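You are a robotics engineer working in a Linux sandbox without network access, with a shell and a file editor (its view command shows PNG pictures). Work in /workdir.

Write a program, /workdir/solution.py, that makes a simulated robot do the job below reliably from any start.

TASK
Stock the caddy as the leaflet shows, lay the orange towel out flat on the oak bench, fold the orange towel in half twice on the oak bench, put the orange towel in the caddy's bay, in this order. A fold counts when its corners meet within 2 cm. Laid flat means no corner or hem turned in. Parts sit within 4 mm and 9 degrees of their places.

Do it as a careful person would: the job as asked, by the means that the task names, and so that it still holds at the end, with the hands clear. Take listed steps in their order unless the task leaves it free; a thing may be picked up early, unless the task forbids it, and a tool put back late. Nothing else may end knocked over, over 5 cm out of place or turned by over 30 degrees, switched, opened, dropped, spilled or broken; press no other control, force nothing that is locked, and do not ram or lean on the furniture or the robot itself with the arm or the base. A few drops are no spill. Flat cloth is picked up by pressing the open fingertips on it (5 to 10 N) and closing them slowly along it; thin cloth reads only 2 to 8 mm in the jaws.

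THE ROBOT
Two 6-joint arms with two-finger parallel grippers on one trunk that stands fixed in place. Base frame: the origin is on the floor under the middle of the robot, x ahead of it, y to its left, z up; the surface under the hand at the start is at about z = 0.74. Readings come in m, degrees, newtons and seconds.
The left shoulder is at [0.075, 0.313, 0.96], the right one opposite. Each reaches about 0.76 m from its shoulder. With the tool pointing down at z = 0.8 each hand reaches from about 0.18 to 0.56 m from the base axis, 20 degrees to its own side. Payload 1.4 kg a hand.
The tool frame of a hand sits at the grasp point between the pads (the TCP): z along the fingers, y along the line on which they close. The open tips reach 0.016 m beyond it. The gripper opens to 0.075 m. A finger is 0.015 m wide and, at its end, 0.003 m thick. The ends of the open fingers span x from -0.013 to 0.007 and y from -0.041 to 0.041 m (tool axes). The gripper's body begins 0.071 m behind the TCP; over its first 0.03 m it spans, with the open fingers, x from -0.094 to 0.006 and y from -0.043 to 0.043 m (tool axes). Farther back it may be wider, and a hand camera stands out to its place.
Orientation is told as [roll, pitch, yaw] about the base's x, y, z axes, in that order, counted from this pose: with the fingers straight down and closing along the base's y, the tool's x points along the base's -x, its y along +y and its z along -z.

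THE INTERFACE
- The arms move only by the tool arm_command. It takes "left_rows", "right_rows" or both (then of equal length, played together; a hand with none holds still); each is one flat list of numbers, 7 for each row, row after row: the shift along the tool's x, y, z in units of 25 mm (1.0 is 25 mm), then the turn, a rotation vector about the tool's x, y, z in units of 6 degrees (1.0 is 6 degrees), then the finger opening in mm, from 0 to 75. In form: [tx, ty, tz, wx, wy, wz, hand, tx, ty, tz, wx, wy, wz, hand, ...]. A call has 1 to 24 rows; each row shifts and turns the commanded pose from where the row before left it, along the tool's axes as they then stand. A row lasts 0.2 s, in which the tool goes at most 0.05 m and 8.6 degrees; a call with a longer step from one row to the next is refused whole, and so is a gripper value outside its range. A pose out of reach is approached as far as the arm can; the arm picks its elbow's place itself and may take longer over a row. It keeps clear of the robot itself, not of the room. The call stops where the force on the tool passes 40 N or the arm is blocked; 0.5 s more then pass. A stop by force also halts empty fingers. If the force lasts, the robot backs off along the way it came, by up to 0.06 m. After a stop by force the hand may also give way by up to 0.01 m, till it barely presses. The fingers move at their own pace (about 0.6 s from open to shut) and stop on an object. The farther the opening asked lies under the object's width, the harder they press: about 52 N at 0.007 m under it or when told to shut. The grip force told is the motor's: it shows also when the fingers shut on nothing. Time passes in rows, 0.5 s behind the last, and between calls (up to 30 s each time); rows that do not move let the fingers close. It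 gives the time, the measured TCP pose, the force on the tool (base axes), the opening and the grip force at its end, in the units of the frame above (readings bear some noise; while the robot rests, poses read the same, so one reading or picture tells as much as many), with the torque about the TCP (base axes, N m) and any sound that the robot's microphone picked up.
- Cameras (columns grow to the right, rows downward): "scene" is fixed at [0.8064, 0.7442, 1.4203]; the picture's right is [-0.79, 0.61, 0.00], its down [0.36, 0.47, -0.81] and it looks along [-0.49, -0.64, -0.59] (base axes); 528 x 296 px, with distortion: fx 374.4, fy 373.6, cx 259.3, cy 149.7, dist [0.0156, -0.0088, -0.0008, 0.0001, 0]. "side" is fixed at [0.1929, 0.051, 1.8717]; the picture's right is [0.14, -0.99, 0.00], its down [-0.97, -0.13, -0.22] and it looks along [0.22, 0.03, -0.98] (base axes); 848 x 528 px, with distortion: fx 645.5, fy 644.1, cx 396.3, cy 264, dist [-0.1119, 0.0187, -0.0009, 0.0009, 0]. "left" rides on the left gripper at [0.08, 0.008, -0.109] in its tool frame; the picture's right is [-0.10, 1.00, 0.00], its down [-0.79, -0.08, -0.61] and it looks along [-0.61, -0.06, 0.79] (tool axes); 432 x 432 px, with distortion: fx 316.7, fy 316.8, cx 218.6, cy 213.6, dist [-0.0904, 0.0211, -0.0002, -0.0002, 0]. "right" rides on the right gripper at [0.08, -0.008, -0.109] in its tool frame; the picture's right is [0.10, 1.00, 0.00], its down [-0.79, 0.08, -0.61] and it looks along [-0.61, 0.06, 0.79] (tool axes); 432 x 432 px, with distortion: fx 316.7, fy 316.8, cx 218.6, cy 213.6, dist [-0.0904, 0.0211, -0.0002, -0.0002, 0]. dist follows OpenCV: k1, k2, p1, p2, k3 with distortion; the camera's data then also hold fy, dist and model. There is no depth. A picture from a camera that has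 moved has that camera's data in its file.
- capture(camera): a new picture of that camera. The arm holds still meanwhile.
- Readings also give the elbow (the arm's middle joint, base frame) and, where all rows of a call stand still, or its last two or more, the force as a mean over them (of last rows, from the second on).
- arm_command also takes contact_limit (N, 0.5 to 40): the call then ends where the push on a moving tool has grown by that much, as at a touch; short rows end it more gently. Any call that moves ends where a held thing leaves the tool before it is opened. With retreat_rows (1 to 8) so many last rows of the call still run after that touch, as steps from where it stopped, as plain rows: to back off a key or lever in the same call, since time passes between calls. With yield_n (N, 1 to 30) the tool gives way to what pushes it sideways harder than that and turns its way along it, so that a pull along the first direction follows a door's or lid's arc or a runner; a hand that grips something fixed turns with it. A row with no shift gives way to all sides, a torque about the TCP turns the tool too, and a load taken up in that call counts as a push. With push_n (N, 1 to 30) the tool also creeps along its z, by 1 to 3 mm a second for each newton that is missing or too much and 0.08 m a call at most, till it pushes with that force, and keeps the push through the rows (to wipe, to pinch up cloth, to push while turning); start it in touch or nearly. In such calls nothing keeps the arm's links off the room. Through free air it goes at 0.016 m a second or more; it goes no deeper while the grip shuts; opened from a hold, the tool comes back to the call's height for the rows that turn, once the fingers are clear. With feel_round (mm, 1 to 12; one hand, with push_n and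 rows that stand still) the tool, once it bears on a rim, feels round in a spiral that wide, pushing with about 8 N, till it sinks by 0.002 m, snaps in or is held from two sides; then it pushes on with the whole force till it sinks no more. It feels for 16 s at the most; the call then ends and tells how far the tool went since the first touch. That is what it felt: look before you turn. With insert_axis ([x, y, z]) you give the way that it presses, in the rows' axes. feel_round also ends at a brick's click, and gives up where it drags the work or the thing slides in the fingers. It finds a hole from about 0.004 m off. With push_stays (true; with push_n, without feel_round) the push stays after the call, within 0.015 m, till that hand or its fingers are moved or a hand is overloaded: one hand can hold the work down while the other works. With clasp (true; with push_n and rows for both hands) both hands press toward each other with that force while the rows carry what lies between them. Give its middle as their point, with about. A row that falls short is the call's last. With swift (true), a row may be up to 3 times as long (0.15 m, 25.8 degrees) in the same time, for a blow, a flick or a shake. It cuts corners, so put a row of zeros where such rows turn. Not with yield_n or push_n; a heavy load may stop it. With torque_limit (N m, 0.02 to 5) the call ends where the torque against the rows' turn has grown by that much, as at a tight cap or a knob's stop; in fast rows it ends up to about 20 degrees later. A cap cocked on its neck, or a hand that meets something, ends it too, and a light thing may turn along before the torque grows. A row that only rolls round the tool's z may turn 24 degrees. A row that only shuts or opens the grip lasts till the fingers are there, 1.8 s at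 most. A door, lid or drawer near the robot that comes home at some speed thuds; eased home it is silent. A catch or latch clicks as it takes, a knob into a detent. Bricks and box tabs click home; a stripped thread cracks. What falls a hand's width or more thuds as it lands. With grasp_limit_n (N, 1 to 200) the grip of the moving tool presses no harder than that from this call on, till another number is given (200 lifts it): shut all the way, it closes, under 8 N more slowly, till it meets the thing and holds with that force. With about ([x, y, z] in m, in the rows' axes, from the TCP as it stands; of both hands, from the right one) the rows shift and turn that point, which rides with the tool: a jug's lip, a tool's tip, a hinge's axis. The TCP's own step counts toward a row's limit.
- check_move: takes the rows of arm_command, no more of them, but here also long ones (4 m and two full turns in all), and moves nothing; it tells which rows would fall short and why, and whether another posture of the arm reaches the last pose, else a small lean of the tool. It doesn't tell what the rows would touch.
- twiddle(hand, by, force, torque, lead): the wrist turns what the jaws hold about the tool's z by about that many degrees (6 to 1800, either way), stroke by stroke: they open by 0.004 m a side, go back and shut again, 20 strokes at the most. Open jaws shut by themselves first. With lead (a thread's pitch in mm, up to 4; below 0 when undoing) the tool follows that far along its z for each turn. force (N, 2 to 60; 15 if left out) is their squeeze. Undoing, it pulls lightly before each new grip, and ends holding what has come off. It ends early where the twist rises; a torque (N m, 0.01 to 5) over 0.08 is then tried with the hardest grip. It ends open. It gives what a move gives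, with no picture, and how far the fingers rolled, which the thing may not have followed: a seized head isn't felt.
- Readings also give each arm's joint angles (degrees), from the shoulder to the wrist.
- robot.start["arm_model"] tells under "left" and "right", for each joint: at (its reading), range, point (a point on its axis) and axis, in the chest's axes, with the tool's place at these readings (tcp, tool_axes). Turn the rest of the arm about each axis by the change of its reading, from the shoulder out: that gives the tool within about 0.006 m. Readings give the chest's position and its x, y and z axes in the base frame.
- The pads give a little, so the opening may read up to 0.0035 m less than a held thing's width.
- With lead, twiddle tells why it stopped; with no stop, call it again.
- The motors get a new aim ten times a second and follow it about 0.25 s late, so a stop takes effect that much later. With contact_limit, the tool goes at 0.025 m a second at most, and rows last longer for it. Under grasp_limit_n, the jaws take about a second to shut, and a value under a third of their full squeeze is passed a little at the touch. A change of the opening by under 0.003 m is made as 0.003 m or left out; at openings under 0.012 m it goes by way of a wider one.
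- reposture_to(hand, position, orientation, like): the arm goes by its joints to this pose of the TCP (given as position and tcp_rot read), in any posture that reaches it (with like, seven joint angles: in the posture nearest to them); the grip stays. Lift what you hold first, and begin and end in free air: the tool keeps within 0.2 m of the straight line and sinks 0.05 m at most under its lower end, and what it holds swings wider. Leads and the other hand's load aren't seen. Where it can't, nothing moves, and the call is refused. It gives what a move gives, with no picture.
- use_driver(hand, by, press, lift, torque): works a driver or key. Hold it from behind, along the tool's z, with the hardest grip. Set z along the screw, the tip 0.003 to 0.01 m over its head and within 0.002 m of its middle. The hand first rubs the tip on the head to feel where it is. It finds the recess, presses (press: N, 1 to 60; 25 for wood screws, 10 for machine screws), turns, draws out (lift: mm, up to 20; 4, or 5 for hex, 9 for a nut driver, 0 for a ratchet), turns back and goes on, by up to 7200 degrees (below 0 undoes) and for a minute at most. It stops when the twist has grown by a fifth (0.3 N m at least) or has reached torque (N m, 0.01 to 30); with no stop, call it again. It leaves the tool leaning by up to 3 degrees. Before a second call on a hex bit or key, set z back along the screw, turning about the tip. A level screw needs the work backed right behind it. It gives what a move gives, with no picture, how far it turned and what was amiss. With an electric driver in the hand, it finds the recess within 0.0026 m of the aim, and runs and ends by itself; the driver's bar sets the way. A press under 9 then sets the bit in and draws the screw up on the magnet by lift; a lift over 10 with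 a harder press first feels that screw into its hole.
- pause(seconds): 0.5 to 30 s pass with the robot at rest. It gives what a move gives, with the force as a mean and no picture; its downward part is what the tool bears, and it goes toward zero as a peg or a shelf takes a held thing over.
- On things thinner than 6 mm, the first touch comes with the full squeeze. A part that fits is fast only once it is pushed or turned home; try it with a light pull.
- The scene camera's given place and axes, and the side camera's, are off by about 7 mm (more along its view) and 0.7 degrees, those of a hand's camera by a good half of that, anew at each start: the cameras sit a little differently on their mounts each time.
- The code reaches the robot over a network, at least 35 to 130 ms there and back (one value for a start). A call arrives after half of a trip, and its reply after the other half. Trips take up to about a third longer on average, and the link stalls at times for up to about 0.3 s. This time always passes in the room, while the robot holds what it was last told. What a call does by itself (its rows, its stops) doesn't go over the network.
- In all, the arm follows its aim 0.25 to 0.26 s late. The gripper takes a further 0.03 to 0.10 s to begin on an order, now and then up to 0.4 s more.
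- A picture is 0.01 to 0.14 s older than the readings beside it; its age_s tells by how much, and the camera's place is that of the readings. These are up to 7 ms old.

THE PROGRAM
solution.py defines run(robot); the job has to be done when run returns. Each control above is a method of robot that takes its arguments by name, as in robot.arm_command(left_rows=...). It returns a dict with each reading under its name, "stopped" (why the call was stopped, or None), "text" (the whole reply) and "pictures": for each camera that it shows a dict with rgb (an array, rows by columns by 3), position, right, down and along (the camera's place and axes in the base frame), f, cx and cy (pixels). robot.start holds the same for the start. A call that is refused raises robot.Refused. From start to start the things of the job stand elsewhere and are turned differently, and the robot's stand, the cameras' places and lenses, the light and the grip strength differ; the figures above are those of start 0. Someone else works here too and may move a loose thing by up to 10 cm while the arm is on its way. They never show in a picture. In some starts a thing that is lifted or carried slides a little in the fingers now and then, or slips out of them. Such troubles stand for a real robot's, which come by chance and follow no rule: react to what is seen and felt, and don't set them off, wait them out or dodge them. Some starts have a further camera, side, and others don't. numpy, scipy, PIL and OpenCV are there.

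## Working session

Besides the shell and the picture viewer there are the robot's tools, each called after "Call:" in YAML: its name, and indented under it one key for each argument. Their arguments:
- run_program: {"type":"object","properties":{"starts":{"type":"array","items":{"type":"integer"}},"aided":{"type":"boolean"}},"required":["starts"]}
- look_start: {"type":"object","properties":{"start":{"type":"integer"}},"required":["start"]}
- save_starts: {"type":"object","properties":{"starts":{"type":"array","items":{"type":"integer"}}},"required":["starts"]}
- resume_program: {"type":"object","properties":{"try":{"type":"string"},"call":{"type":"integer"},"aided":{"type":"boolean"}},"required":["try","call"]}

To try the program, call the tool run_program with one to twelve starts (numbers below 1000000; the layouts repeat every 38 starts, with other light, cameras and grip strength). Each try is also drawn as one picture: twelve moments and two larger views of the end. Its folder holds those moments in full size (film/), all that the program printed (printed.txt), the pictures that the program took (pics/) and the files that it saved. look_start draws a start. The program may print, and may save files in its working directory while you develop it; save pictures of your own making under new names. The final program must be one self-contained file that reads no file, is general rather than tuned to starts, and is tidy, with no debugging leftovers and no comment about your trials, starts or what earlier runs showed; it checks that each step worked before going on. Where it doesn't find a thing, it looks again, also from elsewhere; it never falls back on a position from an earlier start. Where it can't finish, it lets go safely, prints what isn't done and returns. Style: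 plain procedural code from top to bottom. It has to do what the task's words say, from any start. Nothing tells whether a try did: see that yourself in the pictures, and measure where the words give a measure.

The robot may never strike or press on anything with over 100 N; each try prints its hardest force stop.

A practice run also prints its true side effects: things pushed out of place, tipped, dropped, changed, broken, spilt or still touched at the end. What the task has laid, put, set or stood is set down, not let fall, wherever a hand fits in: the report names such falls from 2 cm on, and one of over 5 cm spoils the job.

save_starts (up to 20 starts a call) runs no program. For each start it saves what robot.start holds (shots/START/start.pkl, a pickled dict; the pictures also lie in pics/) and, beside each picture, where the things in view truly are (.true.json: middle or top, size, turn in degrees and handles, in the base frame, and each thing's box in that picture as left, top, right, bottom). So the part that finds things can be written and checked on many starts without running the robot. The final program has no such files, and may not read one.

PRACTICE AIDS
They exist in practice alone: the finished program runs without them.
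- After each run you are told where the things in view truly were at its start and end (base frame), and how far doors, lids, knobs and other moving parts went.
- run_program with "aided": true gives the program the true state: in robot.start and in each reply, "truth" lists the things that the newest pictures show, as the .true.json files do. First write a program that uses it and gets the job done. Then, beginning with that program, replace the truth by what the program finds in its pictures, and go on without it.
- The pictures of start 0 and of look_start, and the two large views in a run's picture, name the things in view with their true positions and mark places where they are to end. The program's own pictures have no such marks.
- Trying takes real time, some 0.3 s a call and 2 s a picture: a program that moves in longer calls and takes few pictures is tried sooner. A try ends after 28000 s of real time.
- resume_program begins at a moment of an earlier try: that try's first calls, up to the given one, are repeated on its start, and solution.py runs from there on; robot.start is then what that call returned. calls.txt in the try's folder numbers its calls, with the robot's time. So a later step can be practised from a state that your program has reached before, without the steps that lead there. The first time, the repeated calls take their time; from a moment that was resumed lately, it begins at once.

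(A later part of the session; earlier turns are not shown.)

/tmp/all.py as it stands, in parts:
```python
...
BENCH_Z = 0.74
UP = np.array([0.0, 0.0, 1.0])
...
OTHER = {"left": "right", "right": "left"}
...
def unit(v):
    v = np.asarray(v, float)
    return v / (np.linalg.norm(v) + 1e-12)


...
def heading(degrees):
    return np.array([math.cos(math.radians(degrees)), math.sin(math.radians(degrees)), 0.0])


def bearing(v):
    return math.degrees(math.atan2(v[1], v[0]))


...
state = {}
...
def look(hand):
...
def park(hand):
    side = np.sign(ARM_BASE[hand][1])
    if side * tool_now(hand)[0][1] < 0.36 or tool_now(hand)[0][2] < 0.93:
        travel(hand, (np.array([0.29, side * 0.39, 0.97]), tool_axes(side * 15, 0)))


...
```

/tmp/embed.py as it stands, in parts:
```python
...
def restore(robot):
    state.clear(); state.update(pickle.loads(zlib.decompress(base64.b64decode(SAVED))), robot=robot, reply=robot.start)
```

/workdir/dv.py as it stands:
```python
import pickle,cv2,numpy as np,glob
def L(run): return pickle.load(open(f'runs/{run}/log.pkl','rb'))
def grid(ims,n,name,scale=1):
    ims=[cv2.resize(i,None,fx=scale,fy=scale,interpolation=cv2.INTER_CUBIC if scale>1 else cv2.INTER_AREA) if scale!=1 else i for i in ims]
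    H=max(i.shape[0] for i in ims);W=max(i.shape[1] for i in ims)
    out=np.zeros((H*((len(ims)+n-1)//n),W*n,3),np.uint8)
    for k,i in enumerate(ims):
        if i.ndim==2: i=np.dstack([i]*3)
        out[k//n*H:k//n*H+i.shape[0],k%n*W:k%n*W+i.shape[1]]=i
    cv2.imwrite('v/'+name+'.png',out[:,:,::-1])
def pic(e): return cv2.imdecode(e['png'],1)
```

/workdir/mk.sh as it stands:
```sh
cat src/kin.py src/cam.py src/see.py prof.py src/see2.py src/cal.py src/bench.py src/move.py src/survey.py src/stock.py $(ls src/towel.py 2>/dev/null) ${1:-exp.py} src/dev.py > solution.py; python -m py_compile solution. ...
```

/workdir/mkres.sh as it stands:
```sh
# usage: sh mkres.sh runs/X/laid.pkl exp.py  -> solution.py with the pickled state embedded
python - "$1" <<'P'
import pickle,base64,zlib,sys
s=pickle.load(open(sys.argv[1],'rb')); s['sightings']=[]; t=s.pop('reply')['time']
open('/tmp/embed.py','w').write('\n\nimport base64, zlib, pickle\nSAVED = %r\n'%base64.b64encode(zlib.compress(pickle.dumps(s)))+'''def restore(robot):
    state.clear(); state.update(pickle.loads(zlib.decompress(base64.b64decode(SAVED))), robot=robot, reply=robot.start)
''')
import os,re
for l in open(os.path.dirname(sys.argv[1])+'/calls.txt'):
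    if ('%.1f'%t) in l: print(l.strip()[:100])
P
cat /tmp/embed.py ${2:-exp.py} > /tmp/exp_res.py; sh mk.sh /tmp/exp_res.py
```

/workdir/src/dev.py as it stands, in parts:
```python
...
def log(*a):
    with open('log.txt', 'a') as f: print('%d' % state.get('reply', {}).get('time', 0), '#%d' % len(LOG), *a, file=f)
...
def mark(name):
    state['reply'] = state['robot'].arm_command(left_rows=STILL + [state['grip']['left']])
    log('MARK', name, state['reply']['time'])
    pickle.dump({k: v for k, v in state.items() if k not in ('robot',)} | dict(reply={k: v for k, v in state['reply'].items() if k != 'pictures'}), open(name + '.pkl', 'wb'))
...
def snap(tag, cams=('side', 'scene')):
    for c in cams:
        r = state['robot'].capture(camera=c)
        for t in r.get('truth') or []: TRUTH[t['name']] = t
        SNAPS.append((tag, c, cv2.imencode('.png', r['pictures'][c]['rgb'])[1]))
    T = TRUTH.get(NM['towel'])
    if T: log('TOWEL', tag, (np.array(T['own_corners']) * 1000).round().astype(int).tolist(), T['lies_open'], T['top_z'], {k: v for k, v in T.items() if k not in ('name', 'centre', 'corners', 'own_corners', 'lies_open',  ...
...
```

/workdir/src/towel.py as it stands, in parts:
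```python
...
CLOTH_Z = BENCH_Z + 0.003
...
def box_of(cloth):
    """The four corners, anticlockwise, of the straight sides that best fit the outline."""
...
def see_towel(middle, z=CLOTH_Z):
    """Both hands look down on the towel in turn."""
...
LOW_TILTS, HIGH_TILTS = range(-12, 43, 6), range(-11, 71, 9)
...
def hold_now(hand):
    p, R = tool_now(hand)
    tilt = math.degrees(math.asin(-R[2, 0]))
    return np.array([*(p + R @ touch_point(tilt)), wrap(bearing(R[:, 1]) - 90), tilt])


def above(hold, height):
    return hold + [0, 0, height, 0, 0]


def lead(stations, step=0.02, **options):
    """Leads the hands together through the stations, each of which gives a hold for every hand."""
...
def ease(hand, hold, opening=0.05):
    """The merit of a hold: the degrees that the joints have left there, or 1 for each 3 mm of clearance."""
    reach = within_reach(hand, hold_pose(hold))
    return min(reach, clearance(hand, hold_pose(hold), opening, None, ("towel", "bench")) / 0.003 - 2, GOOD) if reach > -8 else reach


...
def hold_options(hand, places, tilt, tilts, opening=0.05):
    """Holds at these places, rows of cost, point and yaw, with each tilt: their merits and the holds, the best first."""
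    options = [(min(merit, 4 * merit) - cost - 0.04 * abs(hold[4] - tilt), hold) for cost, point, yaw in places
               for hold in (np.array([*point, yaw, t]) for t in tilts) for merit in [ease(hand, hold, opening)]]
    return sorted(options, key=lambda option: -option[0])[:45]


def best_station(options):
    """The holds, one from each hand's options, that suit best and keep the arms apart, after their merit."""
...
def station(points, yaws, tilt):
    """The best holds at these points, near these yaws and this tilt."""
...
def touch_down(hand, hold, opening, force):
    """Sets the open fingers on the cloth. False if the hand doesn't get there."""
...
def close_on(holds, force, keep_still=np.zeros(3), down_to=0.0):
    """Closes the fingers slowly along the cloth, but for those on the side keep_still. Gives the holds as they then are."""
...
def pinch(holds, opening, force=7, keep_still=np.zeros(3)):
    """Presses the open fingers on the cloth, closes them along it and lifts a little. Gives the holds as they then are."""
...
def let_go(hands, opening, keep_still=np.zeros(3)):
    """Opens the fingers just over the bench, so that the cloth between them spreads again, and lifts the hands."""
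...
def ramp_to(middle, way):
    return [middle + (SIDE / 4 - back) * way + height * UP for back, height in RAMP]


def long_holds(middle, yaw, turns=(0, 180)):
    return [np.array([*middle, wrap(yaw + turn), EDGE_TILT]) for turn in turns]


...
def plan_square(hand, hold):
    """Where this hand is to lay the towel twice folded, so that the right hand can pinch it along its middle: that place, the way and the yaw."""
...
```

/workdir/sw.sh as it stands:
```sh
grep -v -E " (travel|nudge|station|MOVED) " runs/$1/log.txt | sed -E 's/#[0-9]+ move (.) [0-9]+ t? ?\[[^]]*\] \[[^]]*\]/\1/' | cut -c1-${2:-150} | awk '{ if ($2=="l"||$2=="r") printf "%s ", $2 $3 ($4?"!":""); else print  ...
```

```bash
cd /workdir; grep TOWEL runs/024_start12/log.txt | cut -c1-170; cat t23.py; cat src/survey.py | sed -n 1,201p
```

```text
305 #4 TOWEL 1pinched [[304, 172, 743], [291, -142, 745], [562, -154, 743], [573, 160, 747]] 0.88 0.771 
314 #4 TOWEL 1back [[232, 196, 771], [225, -117, 770], [232, -119, 773], [244, 194, 770]] 0.09 0.928 
320 #4 TOWEL 1down [[288, 195, 748], [291, -119, 750], [314, -123, 748], [290, 189, 743]] 0.49 0.773 
349 #8 TOWEL fold1 [[290, 194, 748], [294, -119, 748], [318, -124, 746], [292, 190, 743]] 0.5 0.78 
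375 #8 TOWEL 2pinched [[289, 171, 748], [283, -92, 747], [306, -98, 746], [292, 167, 743]] 0.43 0.786 
379 #9 TOWEL 2back [[310, 216, 746], [403, 150, 744], [414, 170, 743], [318, 214, 743]] 0.17 0.924 
385 #10 TOWEL 2down [[349, 185, 763], [427, 122, 743], [433, 145, 743], [353, 196, 756]] 0.24 0.802 
410 #15 TOWEL fold2 [[353, 176, 760], [433, 115, 743], [438, 139, 743], [357, 186, 753]] 0.24 0.8 
from dv import *
import sys
# run:k for hand views, run:tag:cam for snaps
ims=[]
for a in sys.argv[3:]:
    p=a.split(':'); D=L(p[0])
    if len(p)==2: im=pic(D['log'][int(p[1])])
    else:
        im=cv2.imdecode([s for s in D['snaps'] if s[0]==p[1] and s[1]==p[2]][int(p[3]) if len(p)>3 else 0][2],1)
        if p[2]=='side': im=im[60:492,210:642]
        else: im=cv2.resize(im[20:296,110:386],(432,432),interpolation=cv2.INTER_CUBIC)
    ims.append(im)
grid(ims,int(sys.argv[1]),'a',float(sys.argv[2]))


# ---------------------------------------------------------------- finding things

STEPS = [("yellow", "white", "red", "blue"), ("pink", "purple", "green")]
SUPPLIES = STEPS[0] + STEPS[1]
# Places (x, y to the hand's own side, z, yaw to that side, tilt) from which the two hands look over the bench.
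OUTLOOKS = [(0.27, 0.34, 0.98, 5, 0), (0.43, 0.33, 0.98, 0, 10), (0.42, 0.16, 0.97, -15, 10), (0.27, 0.17, 0.99, -25, -5)]
MORE_OUTLOOKS = [(0.25, 0.42, 0.98, 30, 0), (0.4, 0.44, 0.98, 15, 15), (0.33, 0.25, 0.98, -60, -10), (0.33, 0.3, 0.98, 60, -10)]


def hole_of(name, caddy=None):
    caddy = caddy or state["things"]["caddy"]
    return caddy["at"] + caddy["axes"] @ [RINGS[name][0], RINGS[name][1], 0]


def level_at(point):
    """The height of what a thing stands on there."""
    for name, half, level in (("tray", TRAY_HALF, TRAY_FLOOR), ("caddy", CADDY_HALF, CADDY_FLOOR)):
        thing = state["things"].get(name)
        if thing and (np.abs((point - thing["at"]) @ thing["axes"])[:2] < half).all():
            return level
    return BENCH_Z if "tray" in state["things"] else TRAY_FLOOR


def is_ring(view, thing):
    """Whether what looks like this supply is only its ring on the caddy."""
    if "caddy" not in state["things"]:
        return False
    spots = on_level(view, project(view, thing["at"] + UP * np.array([[0.02], [0.04], [0.06]])), CADDY_TOP)
    return np.linalg.norm(spots - hole_of(thing["name"]), axis=1).min() < 0.035


def spot(view, name, slack=0.3, anywhere=True):
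    """The caddy or a standing supply as this view shows it: where it was known to be, else anywhere."""
    others = [thing for thing in state["things"].values() if thing["name"] in PROFILES]
    known, seen = state["things"].get(name), None
    if known and name == "caddy":
        seen = fit_thing(view, known, freedom(0.01, 0.003 * slack, slack, 3), others, (9, 6, 3, 2.5, 2))
        seen = seen if seen and seen["match"] > 0.55 and len(seen["edges"][0]) >= 40 else None
    elif known:
        seen = fit_thing(view, known, freedom(0.01, 0.002 * slack, slack, 0), others)
        seen = seen if seen and seen["match"] > 0.5 and seen["whole"] > 0.2 and fill_of(view, seen) > 0.25 else None
    if seen or not anywhere:
        return seen
    if name == "caddy":
        return find_caddy(view, others, slack)
    seen = find_standing(view, name, level_at(known["at"]) if known else TRAY_FLOOR, others, slack)
    if seen and abs(level_at(seen["at"]) - seen["at"][2]) > 0.0015 and slack < 1:
        seen = find_standing(view, name, level_at(seen["at"]), others, slack)
    return seen if seen and not is_ring(view, seen) and abs(seen["at"][1]) < 0.6 else None


def upright(seen):
    """The thing as it must truly stand: level, on what is under it."""
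    name = seen["name"]
    return {"name": name, "at": np.array([*seen["at"][:2], CADDY_TOP if name == "caddy" else level_at(seen["at"])]),
            "axes": rot(UP * math.radians(bearing(seen["axes"][:, 0]))) if name == "caddy" else np.eye(3)}


def record(view, seen, within=0.005):
    """Keeps a sighting for the calibration. A thing seen away from its known place has been moved."""
    known = state["things"].get(seen["name"])
    if known is None or np.linalg.norm((known["at"] - seen["at"])[:2]) > within or abs(wrap(bearing(known["axes"][:, 0]) - bearing(seen["axes"][:, 0]))) > 300 * within:
        known = state["things"][seen["name"]] = upright(seen)
    state["sightings"].append({"view": {key: view[key] for key in ("hand", "joints", "K")} if "light" not in view else view["light"], "thing": known, "edges": seen["edges"]})
    view["light"] = state["sightings"][-1]["view"]
    place_stocked()


def place_stocked():
    for name in state["stocked"]:
        state["things"][name] = {"name": name, "at": hole_of(name) - (CADDY_TOP - CADDY_FLOOR) * UP, "axes": np.eye(3), "sunk to": CADDY_TOP}


def update(view):
    """Notes where things stand that this view shows away from their known places."""
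    for name in ("caddy",) + SUPPLIES:
        known = state["things"].get(name)
        if name in state["stocked"] or any(held and held["name"] == name for held in state["held"].values()):
            continue
        seen = spot(view, name)
        if not seen or seen["match"] < 0.62 or seen["whole"] < 0.3:
            continue
        if known is None or np.linalg.norm((seen["at"] - known["at"])[:2]) > max(0.012, 0.12 * np.linalg.norm(seen["at"] - view["t"]) ** 2):
            log('UPDATE', name, truth_of(seen), known and np.round(known['at'], 3))  #dev
            record(view, seen)


def look_over(outlooks):
    """Both hands look from these places, together."""
    pictures = []
    for x, y, z, yaw, tilt in outlooks:
        goals = {hand: read_joints(hand, np.array([x, side * y, z]), tool_axes(side * yaw, tilt)) for hand, side in (("left", 1), ("right", -1))}
        count = max(len(by_joints(hand, joints_now(hand), goal, 0.04)) for hand, goal in goals.items())
        command({hand: list(np.linspace(joints_now(hand), goal, count + 1)[1:]) for hand, goal in goals.items()})
        pictures += [look(hand) for hand in goals]
    return pictures


def first_sightings(views):
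    """Finds each thing where most of the views agree that it is, before the arms are calibrated."""
    state["sightings"] = []
    for name in ("caddy",) + SUPPLIES:
        state["things"].pop(name, None)
        found = [(view, seen) for view in views for seen in [spot(view, name, state["slack"])] if seen]
        groups = [[(view, seen) for view, seen in found if np.linalg.norm((seen["at"] - middle["at"])[:2]) < 0.015 * state["slack"]] for _, middle in found]
        for view, seen in max(groups, key=lambda group: sum(seen["whole"] for _, seen in group), default=[]):
            record(view, seen, 1.0)
    calibrate()
    for view in views:
        place_view(view)


def survey():
    """Looks the bench over, finds everything and calibrates the arms. False if it finds no caddy or no supply."""
    views = look_over(OUTLOOKS)
    for hand in OTHER:
        state["gains"][hand] = oak_gains([view["rgb"] for view in views if view["hand"] == hand])
    for view in views:
        balance(view, state["gains"][view["hand"]])
    for outlook in [None] + MORE_OUTLOOKS:
        views += look_over([outlook]) if outlook else []
        for hand in OTHER:
            tips = find_fingertips([view for view in views if view["hand"] == hand])
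            if tips is not None:
                state["tips"][hand] = tips
        calibrate()
        for view in views:
            place_view(view)
        first_sightings(views)
        if len(state["tips"]) == 2 and "caddy" in state["things"] and sum(name in state["things"] for name in SUPPLIES) >= 5:
            break
    if "caddy" not in state["things"] or not any(name in state["things"] for name in SUPPLIES):
        return False
    note_fixtures(views)
    state["slack"], state["berth"] = 1.5, 0.045
    park("right")
    middle = np.median([state["things"][name]["at"] for name in SUPPLIES if name in state["things"]], axis=0) + 0.04 * UP
    views += [look_at("left", middle, *way) for way in ((-70, 0, 0.33), (0, 0, 0.3), (70, 0, 0.33), (0, 30, 0.36))]
    park("left")
    rings = np.mean([hole_of(name) for name in SUPPLIES], axis=0)
    views += [look_at("right", rings, *way) for way in ((-65, 0, 0.25), (0, 35, 0.27), (65, 0, 0.25), (0, 0, 0.24))]
    park("right")
    views = [view for view in views if view]
    for hand in OTHER:
        tips = find_fingertips([view for view in views if view["hand"] == hand])
        state["tips"][hand] = state["tips"][hand] if tips is None else tips
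    first_sightings(views)
    note_fixtures(views)
    state["sightings"] = []
    for name in SUPPLIES:
        if name in state["things"]:
            state["things"][name] = upright(state["things"][name])
    for view in views:
        for name in ("caddy",) + SUPPLIES:
            seen = spot(view, name, 0.5, False)
            if seen:
                record(view, seen, 0.015)
    calibrate()
    for view in views:
        place_view(view)
    note_fixtures(views)
    state["berth"] = 0.025
    return True


def note_fixtures(views):
    """Finds the leaflet, the tray, the bench's front edge and the heap of the towel."""
    supplies = [state["things"][name]["at"] for name in SUPPLIES if name in state["things"]]
    for name, thing in (("leaflet", find_leaflet(views)), ("tray", find_tray(views, np.median(supplies, axis=0)))):
        if thing:
            state["things"][name] = dict(thing, name=name)
    state["front"] = find_front_edge(views)
    note_heap(views)


def towel_mask(views):
    orange = ndimage.binary_opening(share_of(views, "orange", MAP_POINTS + 0.003 * UP)[0] > 0.4, iterations=2)
    labels, count = ndimage.label(ndimage.binary_closing(orange, iterations=2))
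    return ndimage.binary_fill_holes(labels == 1 + np.argmax(np.bincount(labels.ravel())[1:])) if count else None


def note_heap(views):
    mask = towel_mask(views)
    if mask is not None:
        (x, y), size, turn = cv2.minAreaRect((MAP_POINTS[mask][:, :2] * 1000).astype(np.float32))
        state["things"]["towel"] = {"name": "towel", "at": np.array([x / 1000, y / 1000, BENCH_Z]), "axes": rot(UP * math.radians(turn)),
                                    "half": np.array(size) / 2000, "top": BENCH_Z + 0.055}


def begin(robot):
    state.clear()
    state.update(robot=robot, reply=robot.start, things={}, sightings=[], tips={}, mount={}, slack=4.0, berth=0.06,
                 unknowns={hand: np.zeros(UNKNOWNS) for hand in OTHER}, gains={hand: np.ones(3) for hand in OTHER},
                 way={hand: np.zeros(6) for hand in OTHER}, loose={hand: np.zeros(6) for hand in OTHER}, touches={hand: [] for hand in OTHER},
                 stocked=[], grip={hand: 75.0 for hand in OTHER}, held={hand: None for hand in OTHER})
    state["aim"] = {hand: read_pose(hand) for hand in OTHER}
    for hand, (p, R) in state["aim"].items():
        camera = view_of(robot.start["pictures"][hand])
        state["mount"][hand] = (camera["t"] - p) @ R, R.T @ camera["R"]
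```

```bash
cd /workdir; cat > exp.py <<'E'


def run(robot):
    restore(robot)
    cloth = see_towel(np.array([0.44, 0.01, 0.743]))
    box = box_of(cloth)
    middle, hems = box.mean(0), sorted((box + np.roll(box, 1, 0)) / 2, key=lambda point: point[1])
    ends = {"left": hems[-1], "right": hems[0]}
    holds = best_station({hand: hold_options(hand, [(0, end + 0.016 * unit(middle - end), bearing(middle - end))], 10, LOW_TILTS) for hand, end in ends.items()})[1]
    holds = pinch(holds, 0.05)
    snap('p', ('scene',)); look('left'); look('right')
    span = np.linalg.norm((holds["left"] - holds["right"])[:3])
    yaws = {"left": -90, "right": 90}
    def st(x, h):
        return station({hand: np.array([x, 0.03, CLOTH_Z + h]) - span / 2 * heading(yaws[hand]) for hand in holds}, yaws, 10)
    lead([station({hand: hold[:3] + 0.168 * UP for hand, hold in holds.items()}, yaws, 10), st(0.25, 0.168)], 0.015, touching=True)
    snap('hang', ('scene',)); look('left'); look('right')
    for x, h in ((0.33, 0.095), (0.39, 0.045), (0.42, 0.02), (0.45, 0.008)):
        lead([st(x, h)], 0.012, touching=True)
        snap('a%.2f' % x, ('scene',)); look('left'); look('right')
    lead([st(0.47, 0.168)], 0.015, touching=True)
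    snap('hang2', ('scene',))
    for x, h in ((0.40, 0.11), (0.34, 0.04), (0.28, 0.03), (0.25, 0.01)):
        lead([st(x, h)], 0.012, touching=True)
        snap('b%.2f' % x, ('scene',)); look('left'); look('right')
    # release, sweeping the ridge over
    hs = {hand: hold_now(hand) for hand in holds}
    for hand in hs: state['grip'][hand] = 20.0
    lead([{hand: h + [-0.008, 0, 0, 0, 0] for hand, h in hs.items()}], touching=True)
    snap('open', ('scene',)); look('left'); look('right')
    for hand in hs: state['grip'][hand] = 60.0
    lead([{hand: h + [-0.03, 0, 0, 0, 0] for hand, h in hs.items()}], 0.008, touching=True)
    snap('open2', ('scene',)); look('left'); look('right')
    lead([{hand: h + [-0.055, 0, -0.002, 0, 0] for hand, h in hs.items()}], 0.008, touching=True)
    snap('swept', ('scene',)); look('left'); look('right')
    lead([{hand: above(hold_now(hand), 0.06) for hand in hs}], 0.01)
    snap('off', ('scene', 'side')); look('left'); look('right')
    for hand in OTHER: park(hand)
    mark('fold1')
    snap('later', ('scene',))
E
sh mkres.sh runs/017_start12/laid.pkl
```

```text
164 246.6 s arm_command
```

Call:
resume_program:
  try: "017_start12"
  call: 164
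  aided: true

```text
start 12: the program ran to its end; ended at 369 s after 104 calls; force stops 0; side effects: none; picture: runs/027_start12/film.png
truly, at the start (base frame, m): grey cleaning caddy middle [0.472, -0.315, 0.754], turned -90.0 degrees; blue screen spray middle [0.529, 0.396, 0.808], turned -103.0 degrees; red air blower middle [0.456, 0.411, 0.808], turned -103.0 degrees; white swab tube middle [0.449, 0.339, 0.787], turned -103.0 degrees; yellow key brush middle [0.64, 0.346, 0.794], turned 19.0 degrees; green gel tub middle [0.363, 0.432, 0.772], turned -103.0 degrees; purple lube bottle middle [0.325, 0.367, 0.786], turned -103.0 degrees; pink keycap puller middle [0.386, 0.353, 0.798], turned -103.0 degrees; orange towel middle [0.451, 0.13, 0.756], its own corners [[0.409, 0.166, 0.743], [0.388, 0.025, 0.747], [0.578, 0.088, 0.743], [0.524, 0.277, 0.76]], 44% lying open; oak bench top [0.658, 0.03, 0.74], turned -90.0 degrees; caddy's bay top [0.413, -0.316, 0.746], turned -90.0 degrees; beige supplies tray middle [0.429, 0.382, 0.746], turned -103.0 degrees
truly, at the end (base frame, m): grey cleaning caddy middle [0.472, -0.315, 0.754], turned -90.0 degrees; blue screen spray middle [0.529, 0.396, 0.808], turned -103.0 degrees; red air blower middle [0.456, 0.411, 0.808], turned -103.0 degrees; white swab tube middle [0.449, 0.339, 0.787], turned -103.0 degrees; yellow key brush middle [0.64, 0.346, 0.794], turned 19.0 degrees; green gel tub middle [0.363, 0.432, 0.772], turned -103.0 degrees; purple lube bottle middle [0.325, 0.367, 0.786], turned -103.0 degrees; pink keycap puller middle [0.386, 0.353, 0.798], turned -103.0 degrees; orange towel middle [0.352, 0.131, 0.751], its own corners [[0.337, 0.254, 0.768], [0.262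, 0.024, 0.744], [0.522, 0.102, 0.743], [0.313, 0.281, 0.778]], 51% lying open; oak bench top [0.658, 0.03, 0.74], turned -90.0 degrees; caddy's bay top [0.413, -0.316, 0.746], turned -90.0 degrees; beige supplies tray middle [0.429, 0.382, 0.746], turned -103.0 degrees; light tiles lead middle [0.492, -0.637, 1.012]; light tiles plug middle [0.55, -0.623, 1.0], turned -180.0 degrees
```

```bash
cd /workdir; sh sw.sh 027_start12 175
```

```text
l74.9 l74.9 l74.9 r74.6 r74.6 r74.6 l49.9 l49.9 279 #4 pressed left [ 0.5 -0.   0.  -0.4 -0.1] [-3.8, 0.3, 9.0] 
r49.6 r49.6 300 #4 pressed right [ 3.9  2.4 -1.2  0.5  0.1] [2.8, 1.3, 8.8] 
313 #4 closed left [-0.1  0.8 -0.2 -0.2 -0.1] [-2.3, 0.1, 10.1] 0.0029 
313 #4 closed right [ 3.5  0.3 -2.2  0.8 -0.4] [2.5, 0.4, 10.0] 0.0018 
l2.9 r0.0 315 #4 TOWEL p [[308, 178, 743], [272, -135, 745], [577, -153, 743], [580, 163, 748]] 0.95 0.755 
l2.9 r0.0 322 #6 TOWEL hang [[213, 246, 792], [278, -37, 745], [488, 106, 743], [215, 202, 786]] 0.47 0.915 
l2.9 r0.0 326 #8 TOWEL a0.33 [[262, 238, 743], [278, -37, 745], [488, 106, 743], [266, 223, 747]] 0.48 0.84 
l2.9 r0.0 329 #10 TOWEL a0.39 [[276, 257, 743], [277, -37, 745], [488, 107, 743], [296, 236, 743]] 0.49 0.79 
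l2.9 r0.0 332 #12 TOWEL a0.42 [[303, 261, 743], [272, -33, 744], [499, 105, 743], [322, 239, 743]] 0.5 0.78 
l2.9 r0.0 334 #14 TOWEL a0.45 [[330, 264, 743], [266, -27, 744], [516, 106, 743], [345, 241, 743]] 0.52 0.779 
l2.8 r0.0 338 #16 TOWEL hang2 [[475, 230, 779], [264, 31, 743], [522, 102, 743], [494, 222, 781]] 0.42 0.913 
l2.8 r0.0 341 #16 TOWEL b0.40 [[466, 205, 752], [264, 31, 743], [522, 102, 743], [487, 249, 781]] 0.43 0.855 
l2.8 r0.0 345 #18 TOWEL b0.34 [[444, 227, 759], [264, 30, 744], [522, 102, 743], [428, 262, 768]] 0.43 0.795 
l2.8 r0.0 347 #20 TOWEL b0.28 [[377, 240, 764], [263, 24, 744], [522, 102, 743], [356, 272, 773]] 0.47 0.791 
l2.8 r0.0 350 #22 TOWEL b0.25 [[338, 253, 767], [262, 24, 744], [522, 102, 743], [314, 280, 775]] 0.5 0.786 
l19.8 r20.0 351 #24 TOWEL open [[338, 253, 767], [262, 24, 744], [522, 102, 743], [314, 281, 776]] 0.51 0.786 
l59.8! r60.0! 353 #26 TOWEL open2 [[337, 254, 768], [262, 24, 744], [522, 102, 743], [313, 281, 778]] 0.51 0.786 
l59.8! r60.0! 354 #28 TOWEL swept [[337, 254, 768], [262, 24, 744], [522, 102, 743], [313, 281, 778]] 0.51 0.786 
l59.8! r60.0! 357 #30 TOWEL off [[337, 254, 768], [262, 24, 744], [522, 102, 743], [313, 281, 778]] 0.51 0.786 
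l59.8! r60.0! 369 #32 MARK fold1 369.2
369 #32 TOWEL later [[337, 254, 768], [262, 24, 744], [522, 102, 743], [313, 281, 778]] 0.51 0.786 
369 #32 END real 311 cpu 7
```

```bash
cd /workdir; grep -E "move l.*(meet|stop|block)" runs/027_start12/log.txt | head -2 | cut -c1-300; python t23.py 3 1.0 027_start12:4 027_start12:5 027_start12:p:scene 027_start12:8 027_start12:10 027_start12:14
```

```text
353 #26 move l 4 t [0.2242 0.173  0.769 ] [7.4 3.5 0.9] 59.8 stopped in row 3 (left hand): the arm was blocked (arm near the robot's body); the commanded pose is now the measured one stops so far: 1
354 #28 move l 6 t [0.2238 0.1722 0.7691] [32.1  2.7  3. ] 59.8  left hand out of reach, approached as far as the arm can: row 1 (row 1: the arm would meet the robot's body; short by 0.004 m and 1.0 degrees) | right hand out of reach, approached as far as the arm can: row 1 (row 1: the arm would mee
```

View /workdir/v/a.png

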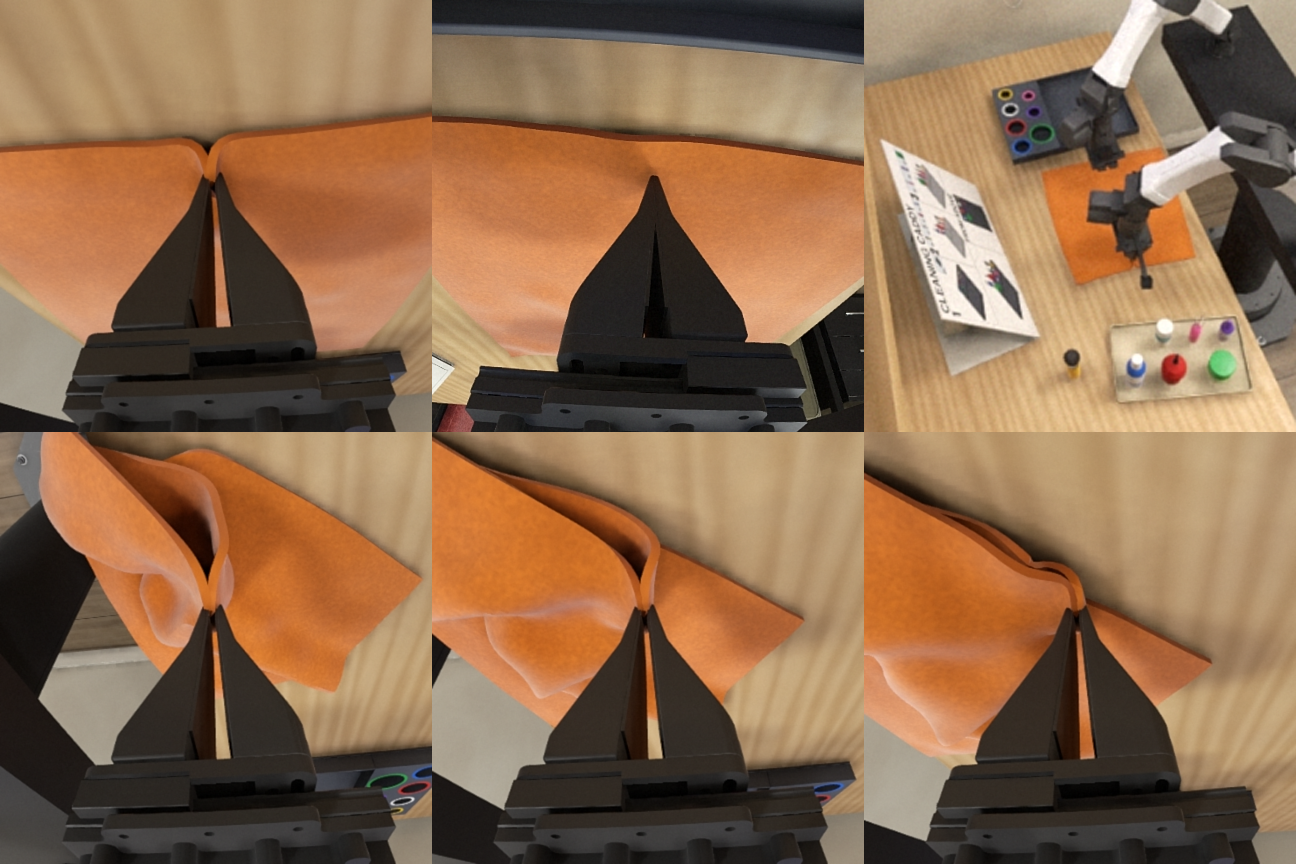

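```bash
cd /workdir
cat > exp.py <<'E'


def push(hand, hold, shift):
    touch_down(hand, hold, 0.0, 3)
    start = hold_now(hand)
    for part in (0.5, 1.0):
        lead([{hand: np.array([*(start[:2] + part * shift[:2]), hold[2] - 0.006, hold[3], hold[4]])}], 0.006, touching=True)
        snap('push', ('scene',)); look(hand)
    lead([{hand: above(hold_now(hand), 0.01) - [*(0.01 * unit(shift)), 0, 0]}], 0.006, touching=True)
    lead([{hand: above(hold_now(hand), 0.04)}], 0.01)
    snap('pushed', ('scene',)); look(hand)


def run(robot):
    restore(robot)
    push('right', np.array([0.275, -0.085, BENCH_Z, 90, 15.0]), np.array([0.05, 0, 0]))
    park('right')
    push('left', np.array([0.275, 0.16, BENCH_Z, -90, 15.0]), np.array([0.028, 0, 0]))
    cloth = see_towel(np.array([0.38, 0.03, 0.743]))
    mark('squared')
    snap('later', ('scene',))
    box = box_of(cloth)
    log(box.round(3).tolist())
    middle, edges = box.mean(0), sorted((box + np.roll(box, 1, 0)) / 2, key=lambda point: point[1])
    yaw = bearing(edges[-1] - edges[0]) - 90
    hold = long_holds(middle - 0.008 * heading(yaw), yaw)[0]
    hand = max(OTHER, key=lambda hand: ease(hand, hold, 0.06))
    merit, (place, way, yaw) = plan_square(hand, hold)
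    log('square', merit, place, way, yaw, ease(hand, hold))
    touch_down(hand, hold, 0.062, 13)
    hold = close_on({hand: hold}, 13, down_to=0.0065)[hand]
    stations = [{hand: long_holds(point, yaw)[0]} for point in ramp_to(place, way)]
    for h in (0.008, 0.03, 0.08):
        lead([{hand: above(hold, h)}], 0.006, touching=True)
    snap('2up'); look(hand)
    lead(stations[:1], 0.015, touching=True)
    snap('2back'); look(hand)
    lead(stations[1:], 0.012, touching=True)
    snap('2down'); look(hand)
    let_go([hand], 0.06, -way)
    cloth = see_towel(place)
    log(box_of(cloth).round(3).tolist())
    snap('fold2')
    mark('fold2')
E
sh mkres.sh runs/024_start12/fold1.pkl
```

```text
229 350.4 s arm_command
```

Call:
resume_program:
  try: "024_start12"
  call: 229
  aided: true

```text
start 12: the program ran to its end; ended at 483 s after 99 calls; force stops 0; side effects: none; picture: runs/028_start12/film.png
truly, at the start (base frame, m): grey cleaning caddy middle [0.472, -0.315, 0.754], turned -90.0 degrees; blue screen spray middle [0.529, 0.396, 0.808], turned -103.0 degrees; red air blower middle [0.456, 0.411, 0.808], turned -103.0 degrees; white swab tube middle [0.449, 0.339, 0.787], turned -103.0 degrees; yellow key brush middle [0.64, 0.346, 0.794], turned 19.0 degrees; green gel tub middle [0.363, 0.432, 0.772], turned -103.0 degrees; purple lube bottle middle [0.325, 0.367, 0.786], turned -103.0 degrees; pink keycap puller middle [0.386, 0.353, 0.798], turned -103.0 degrees; orange towel middle [0.451, 0.13, 0.756], its own corners [[0.409, 0.166, 0.743], [0.388, 0.025, 0.747], [0.578, 0.088, 0.743], [0.524, 0.277, 0.76]], 44% lying open; oak bench top [0.658, 0.03, 0.74], turned -90.0 degrees; caddy's bay top [0.413, -0.316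, 0.746], turned -90.0 degrees; beige supplies tray middle [0.429, 0.382, 0.746], turned -103.0 degrees
truly, at the end (base frame, m): grey cleaning caddy middle [0.472, -0.315, 0.754], turned -90.0 degrees; blue screen spray middle [0.529, 0.396, 0.808], turned -103.0 degrees; red air blower middle [0.456, 0.411, 0.808], turned -103.0 degrees; white swab tube middle [0.449, 0.339, 0.787], turned -103.0 degrees; yellow key brush middle [0.64, 0.346, 0.794], turned 19.0 degrees; green gel tub middle [0.363, 0.432, 0.772], turned -103.0 degrees; purple lube bottle middle [0.325, 0.367, 0.786], turned -103.0 degrees; pink keycap puller middle [0.386, 0.353, 0.798], turned -103.0 degrees; orange towel middle [0.389, 0.071, 0.752], its own corners [[0.265, 0.084, 0.748], [0.318, 0.029, 0.743], [0.311, 0.056, 0.743], [0.268, 0.085, 0.743]], 31% lying open; oak bench top [0.658, 0.03, 0.74], turned -90.0 degrees; caddy's bay top [0.413, -0.316, 0.746], turned -90.0 degrees; beige supplies tray middle [0.429, 0.382, 0.746], turned -103.0 degrees; light tiles lead middle [0.492, -0.637, 1.012]; light tiles plug middle [0.55, -0.623, 1.0], turned -180.0 degrees
```

```bash
cd /workdir; sh sw.sh 028_start12 175
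```

```text
r0.0 r0.0 362 #0 pressed right [-3.7 -3.1 -0.4 -0.  -0.7] [-0.1, -0.2, 2.9] 
r0.0 364 #0 TOWEL push [[290, 194, 748], [294, -119, 748], [318, -124, 746], [292, 190, 743]] 0.5 0.78 
r0.0 367 #1 TOWEL push [[290, 194, 748], [294, -119, 748], [318, -124, 746], [292, 190, 743]] 0.5 0.78 
r0.0 r0.0 371 #2 TOWEL pushed [[290, 194, 748], [294, -119, 748], [318, -124, 746], [292, 190, 743]] 0.5 0.78 
r0.0 l0.0 l0.0 391 #3 pressed left [ 2.7 -1.3  1.4 -0.4  0. ] [0.3, -0.7, 3.3] 
l0.0 393 #3 TOWEL push [[290, 194, 748], [294, -119, 748], [318, -124, 746], [292, 190, 743]] 0.5 0.78 
l0.0 395 #4 TOWEL push [[290, 194, 748], [294, -119, 748], [318, -124, 746], [292, 190, 743]] 0.5 0.78 
l0.0 l0.0 399 #5 TOWEL pushed [[290, 194, 748], [294, -119, 748], [318, -124, 746], [292, 190, 743]] 0.5 0.78 
l75.0 l75.0 l75.0 r75.0 r75.0 r75.0 417 #10 MARK squared 417.7
417 #10 TOWEL later [[290, 194, 748], [294, -119, 748], [318, -124, 746], [292, 190, 743]] 0.5 0.78 
417 #10 [[0.294, -0.122, 0.743], [0.469, -0.118, 0.743], [0.432, 0.09, 0.743], [0.296, 0.202, 0.743]]
417 #10 square 6.0 [0.396 0.08  0.743] [ 0.70710678 -0.70710678  0.        ] 45.0 1.0790598085776537
l62.0 l62.0 438 #10 pressed left [-1.9  1.6  0.6  0.1 -1.2] [3.6, -2.6, 15.7] 
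442 #10 closed left [-5.1  5.9  0.1  0.3 -1.9] [3.3, -1.7, 15.4] 0.0131 
l13.1 l13.0 l13.0! 447 #10 TOWEL 2up [[273, 155, 748], [282, -64, 747], [304, -76, 743], [275, 151, 743]] 0.38 0.822 
l13.0 451 #11 TOWEL 2back [[236, 158, 738], [268, 93, 788], [282, 109, 764], [242, 156, 734]] 0.11 0.906 
l13.2 456 #12 TOWEL 2down [[266, 87, 748], [320, 29, 743], [313, 56, 743], [269, 89, 743]] 0.29 0.777 
l14.5 l29.8 l44.8 l59.9 l59.8 l74.8 l74.8 l74.8 r75.0 r75.0 r75.0 481 #17 [[0.396, -0.061, 0.743], [0.512, 0.079, 0.743], [0.363, 0.161, 0.743], [0.299, 0.099, 0.743]]
481 #17 TOWEL fold2 [[265, 84, 748], [318, 29, 743], [311, 56, 743], [268, 85, 743]] 0.31 0.78 
482 #17 MARK fold2 482.7
482 #17 END real 331 cpu 3
```

```bash
cd /workdir; grep -E "^3(6[0-9]|9[0-9]) " runs/028_start12/log.txt | grep -v TOWEL | cut -c1-200; grep -E "^44[0-9] " runs/028_start12/log.txt | grep move | cut -c1-250; python t23.py 3 1.0 028_start12:0 028_start12:1 028_start12:4 028_start12:10 028_start12:11 028_start12:fold2:side
```

```text
360 #0 nudge r [-0.1 -0.2 -4.1] [ 0.4 -0.1  0.5] 
361 #0 nudge r [-1.2 -1.3 -0.4] [ 0.1 -0.2  0. ] 
362 #0 nudge r [-1.5 -1.8 -0.9] [-0.1 -0.2  2.9] 
362 #0 pressed right [-3.7 -3.1 -0.4 -0.  -0.7] [-0.1, -0.2, 2.9] 
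364 #0 move r 6 t [ 0.282  -0.0868  0.7559] [-14.3   0.6   5.1] 0.0  
367 #1 move r 8 t [ 0.2895 -0.0885  0.756 ] [-31.8  -1.1   5.3] 0.0  
369 #2 move r 4 t [ 0.2758 -0.0895  0.7681] [-1.5 -1.1  1.9] 0.0  
390 #3 nudge l [0.2 0.4 0. ] [-1.   0.1  1.3] 
391 #3 nudge l [-0.   0.   0.3] [ 0.3 -0.7  3.3] 
391 #3 pressed left [ 2.7 -1.3  1.4 -0.4  0. ] [0.3, -0.7, 3.3] 
393 #3 move l 4 t [0.2795 0.1581 0.7577] [-12.3   0.1   6.9] 0.0  
395 #4 move l 6 t [0.2815 0.1586 0.7575] [-24.3   0.6   6.8] 0.0  
397 #5 move l 4 t [0.2706 0.1573 0.7701] [ 0.9 -1.3  2.4] 0.0  
399 #5 move l 6  [0.2739 0.1547 0.8141] [ 3.3 -2.7  4. ] 0.0  
399 #6 travel l 0.0 0.003 [0.025 0.152]
444 #10 move l 4 t [0.3089 0.0171 0.7682] [-3.1  2.1  2. ] 13.1  
445 #10 move l 5 t [0.31   0.0173 0.7871] [-2.   2.3 -1.1] 13.0  
447 #10 move l 10 t [0.3109 0.0178 0.816 ] [ -1.2   2.7 -22.2] 13.0  left hand out of reach, approached as far as the arm can: row 6 (row 6: joint 4 at its end (1 is at the shoulder); short by 0.006 m and 1.0 degrees)
```

View /workdir/v/a.png

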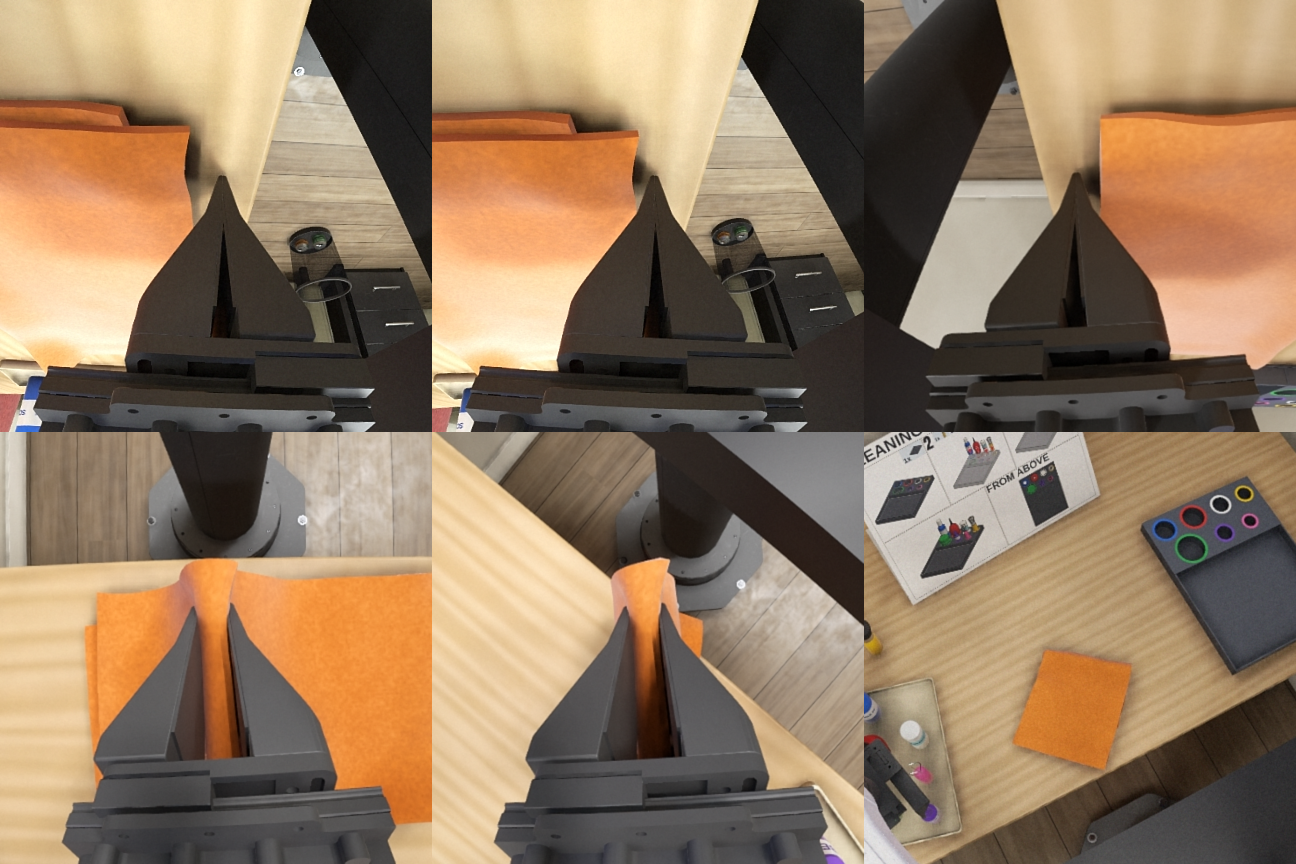

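```bash
cd /workdir; cat lib2.py; cat src/see.py; grep -n "def share_of" -A16 src/bench.py; python t23.py 4 0.7 028_start12:6 028_start12:7 028_start12:8 028_start12:9
```

```text
import pickle
src=''.join(open(f).read() for f in ('src/kin.py','src/cam.py','src/see.py','prof.py','src/see2.py','src/cal.py','src/bench.py','src/move.py','src/survey.py','src/stock.py'))
import os
if os.path.exists('src/towel.py'): src+=open('src/towel.py').read()
open('/tmp/all.py','w').write(src)
exec(compile(src,'/tmp/all.py','exec'))
from dv import *
NM=dict(blue='blue screen spray',red='red air blower',white='white swab tube',yellow='yellow key brush',green='green gel tub',purple='purple lube bottle',pink='pink keycap puller',caddy='grey cleaning caddy',towel='orange towel',tray='beige supplies tray')
np.set_printoptions(suppress=True,linewidth=200,legacy='1.25')
def log(*a): pass
def truth_of(t): return ''
def load(run):
    D=L(run); state.clear(); state.update(D['state']); return D['log']
def vw(e):
    v=dict(e,rgb=pic(e)); balance(v,state['gains'][e['hand']]); state['unknowns']=dict(e['unknowns']); state['things']=dict(e['things']); place_view(v); return v
def tr(e,n): return next((t for t in e['truth'] or [] if t['name']==NM[n]),None)
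def draw(v,things,z=2):
    im=cv2.resize(np.clip(v['colour']*(0.6+0.4*v['clear'][...,None]),0,255).astype(np.uint8),None,fx=z,fy=z,interpolation=cv2.INTER_CUBIC)
    for t in things:
        own=(ring_edges() if t['name']=='caddy' else supply_edges(t,v['t']))[0]
        for o,c in ((own,(255,0,255)),(t.get('edges',[own[:0]])[0],(0,255,0))):
            for q in project(v,t['at']+o@t['axes'].T): cv2.circle(im,(int((q[0]+.5)*z*4-2),int((q[1]+.5)*z*4-2)),3,c,-1,cv2.LINE_AA,2)
    return im


# ---------------------------------------------------------------- colours
# Pictures are balanced so that oak has one standard tint. Ranges: hue (OpenCV), saturation, value.

OAK_TINT = np.array([1.0, 0.79, 0.56])
COLOURS = {"blue": (100, 121, 90, 255, 35, 255), "red": (178.5, 7, 135, 255, 35, 255),
           "yellow": (17, 33, 170, 255, 60, 255), "green": (40, 85, 90, 255, 30, 255),
           "purple": (123, 152, 75, 255, 30, 255), "pink": (156, 178.5, 85, 255, 55, 255),
           "teal": (50, 104, 14, 88, 55, 255), "white": (0, 180, 0, 54, 125, 255),
           "black": (0, 180, 0, 255, 0, 66), "orange": (6.5, 16, 100, 255, 40, 255),
           "oak": (12, 19, 95, 150, 90, 255), "beige": (13, 23, 58, 93, 70, 255), "paper": (0, 180, 0, 57, 100, 255)}


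def oak_gains(pictures):
    """Channel gains that give the oak in these pictures the standard tint."""
    pixels = np.concatenate([p[:int(0.4 * len(p)):3, ::3].reshape(-1, 3) for p in pictures])
    hue, saturation, value = cv2.cvtColor(pixels[None], cv2.COLOR_RGB2HSV)[0].T
    oak = pixels[(hue >= 11) & (hue <= 22) & (saturation > 80) & (saturation < 165) & (value > 100) & (value < 250)].astype(float)
    if len(oak) < 200:
        return np.ones(3)
    return OAK_TINT / np.median(oak / oak[:, :1], axis=0)


def balance(view, gains):
    view["colour"] = cv2.GaussianBlur(view["rgb"].astype(np.float32), (0, 0), 0.6) * gains.astype(np.float32)
    view["hsv"] = cv2.cvtColor(view["colour"] / 255.0, cv2.COLOR_RGB2HSV) * np.float32([0.5, 255, 255])
    view["masks"] = {}


def colour_mask(view, colour):
    if colour not in view["masks"]:
        h0, h1, s0, s1, v0, v1 = COLOURS[colour]
        hue, saturation, value = np.moveaxis(view["hsv"], -1, 0)
        tinted = (hue >= h0) & (hue <= h1) if h0 < h1 else (hue >= h0) | (hue <= h1)
        mask = tinted & (saturation >= s0) & (saturation <= s1) & (value >= v0) & (np.minimum(value, 255) <= v1)
        if colour == "orange":
            mask &= saturation * (1 - hue / 30) > 80
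        view["masks"][colour] = mask.astype(np.float32)
    return view["masks"][colour]


# ---------------------------------------------------------------- shapes of the things
# Each supply is a turned shape: rows of height, radius (mm) and the colour of the band that ends there.

PROFILES = {
12:def share_of(views, colour, points):
13-    """For each point the share of views that show this colour there, and the number of views that show the point."""
14-    hits, seen = 0.0, 0.0
15-    for view in views:
16-        pixels = project(view, points)
17-        clear = sample(view["clear"], pixels) > 0.99
18-        hits, seen = hits + clear * sample(colour_mask(view, colour), pixels), seen + clear
19-    return hits / np.maximum(seen, 1), seen
20-
21-
22-def map_value(grid, points):
23-    return sample(grid.astype(np.float32), (np.asarray(points)[..., 1::-1] - [MAP_Y[0], MAP_X[0]]) / CELL)
24-
25-
26-def best_place(views, marks, xs, ys, yaws):
27-    """The level place and yaw at which marks, rows of (colour, own points, weight), best show their colours."""
28-    steps = np.array([xs[1] - xs[0], ys[1] - ys[0], yaws[1] - yaws[0]])
```

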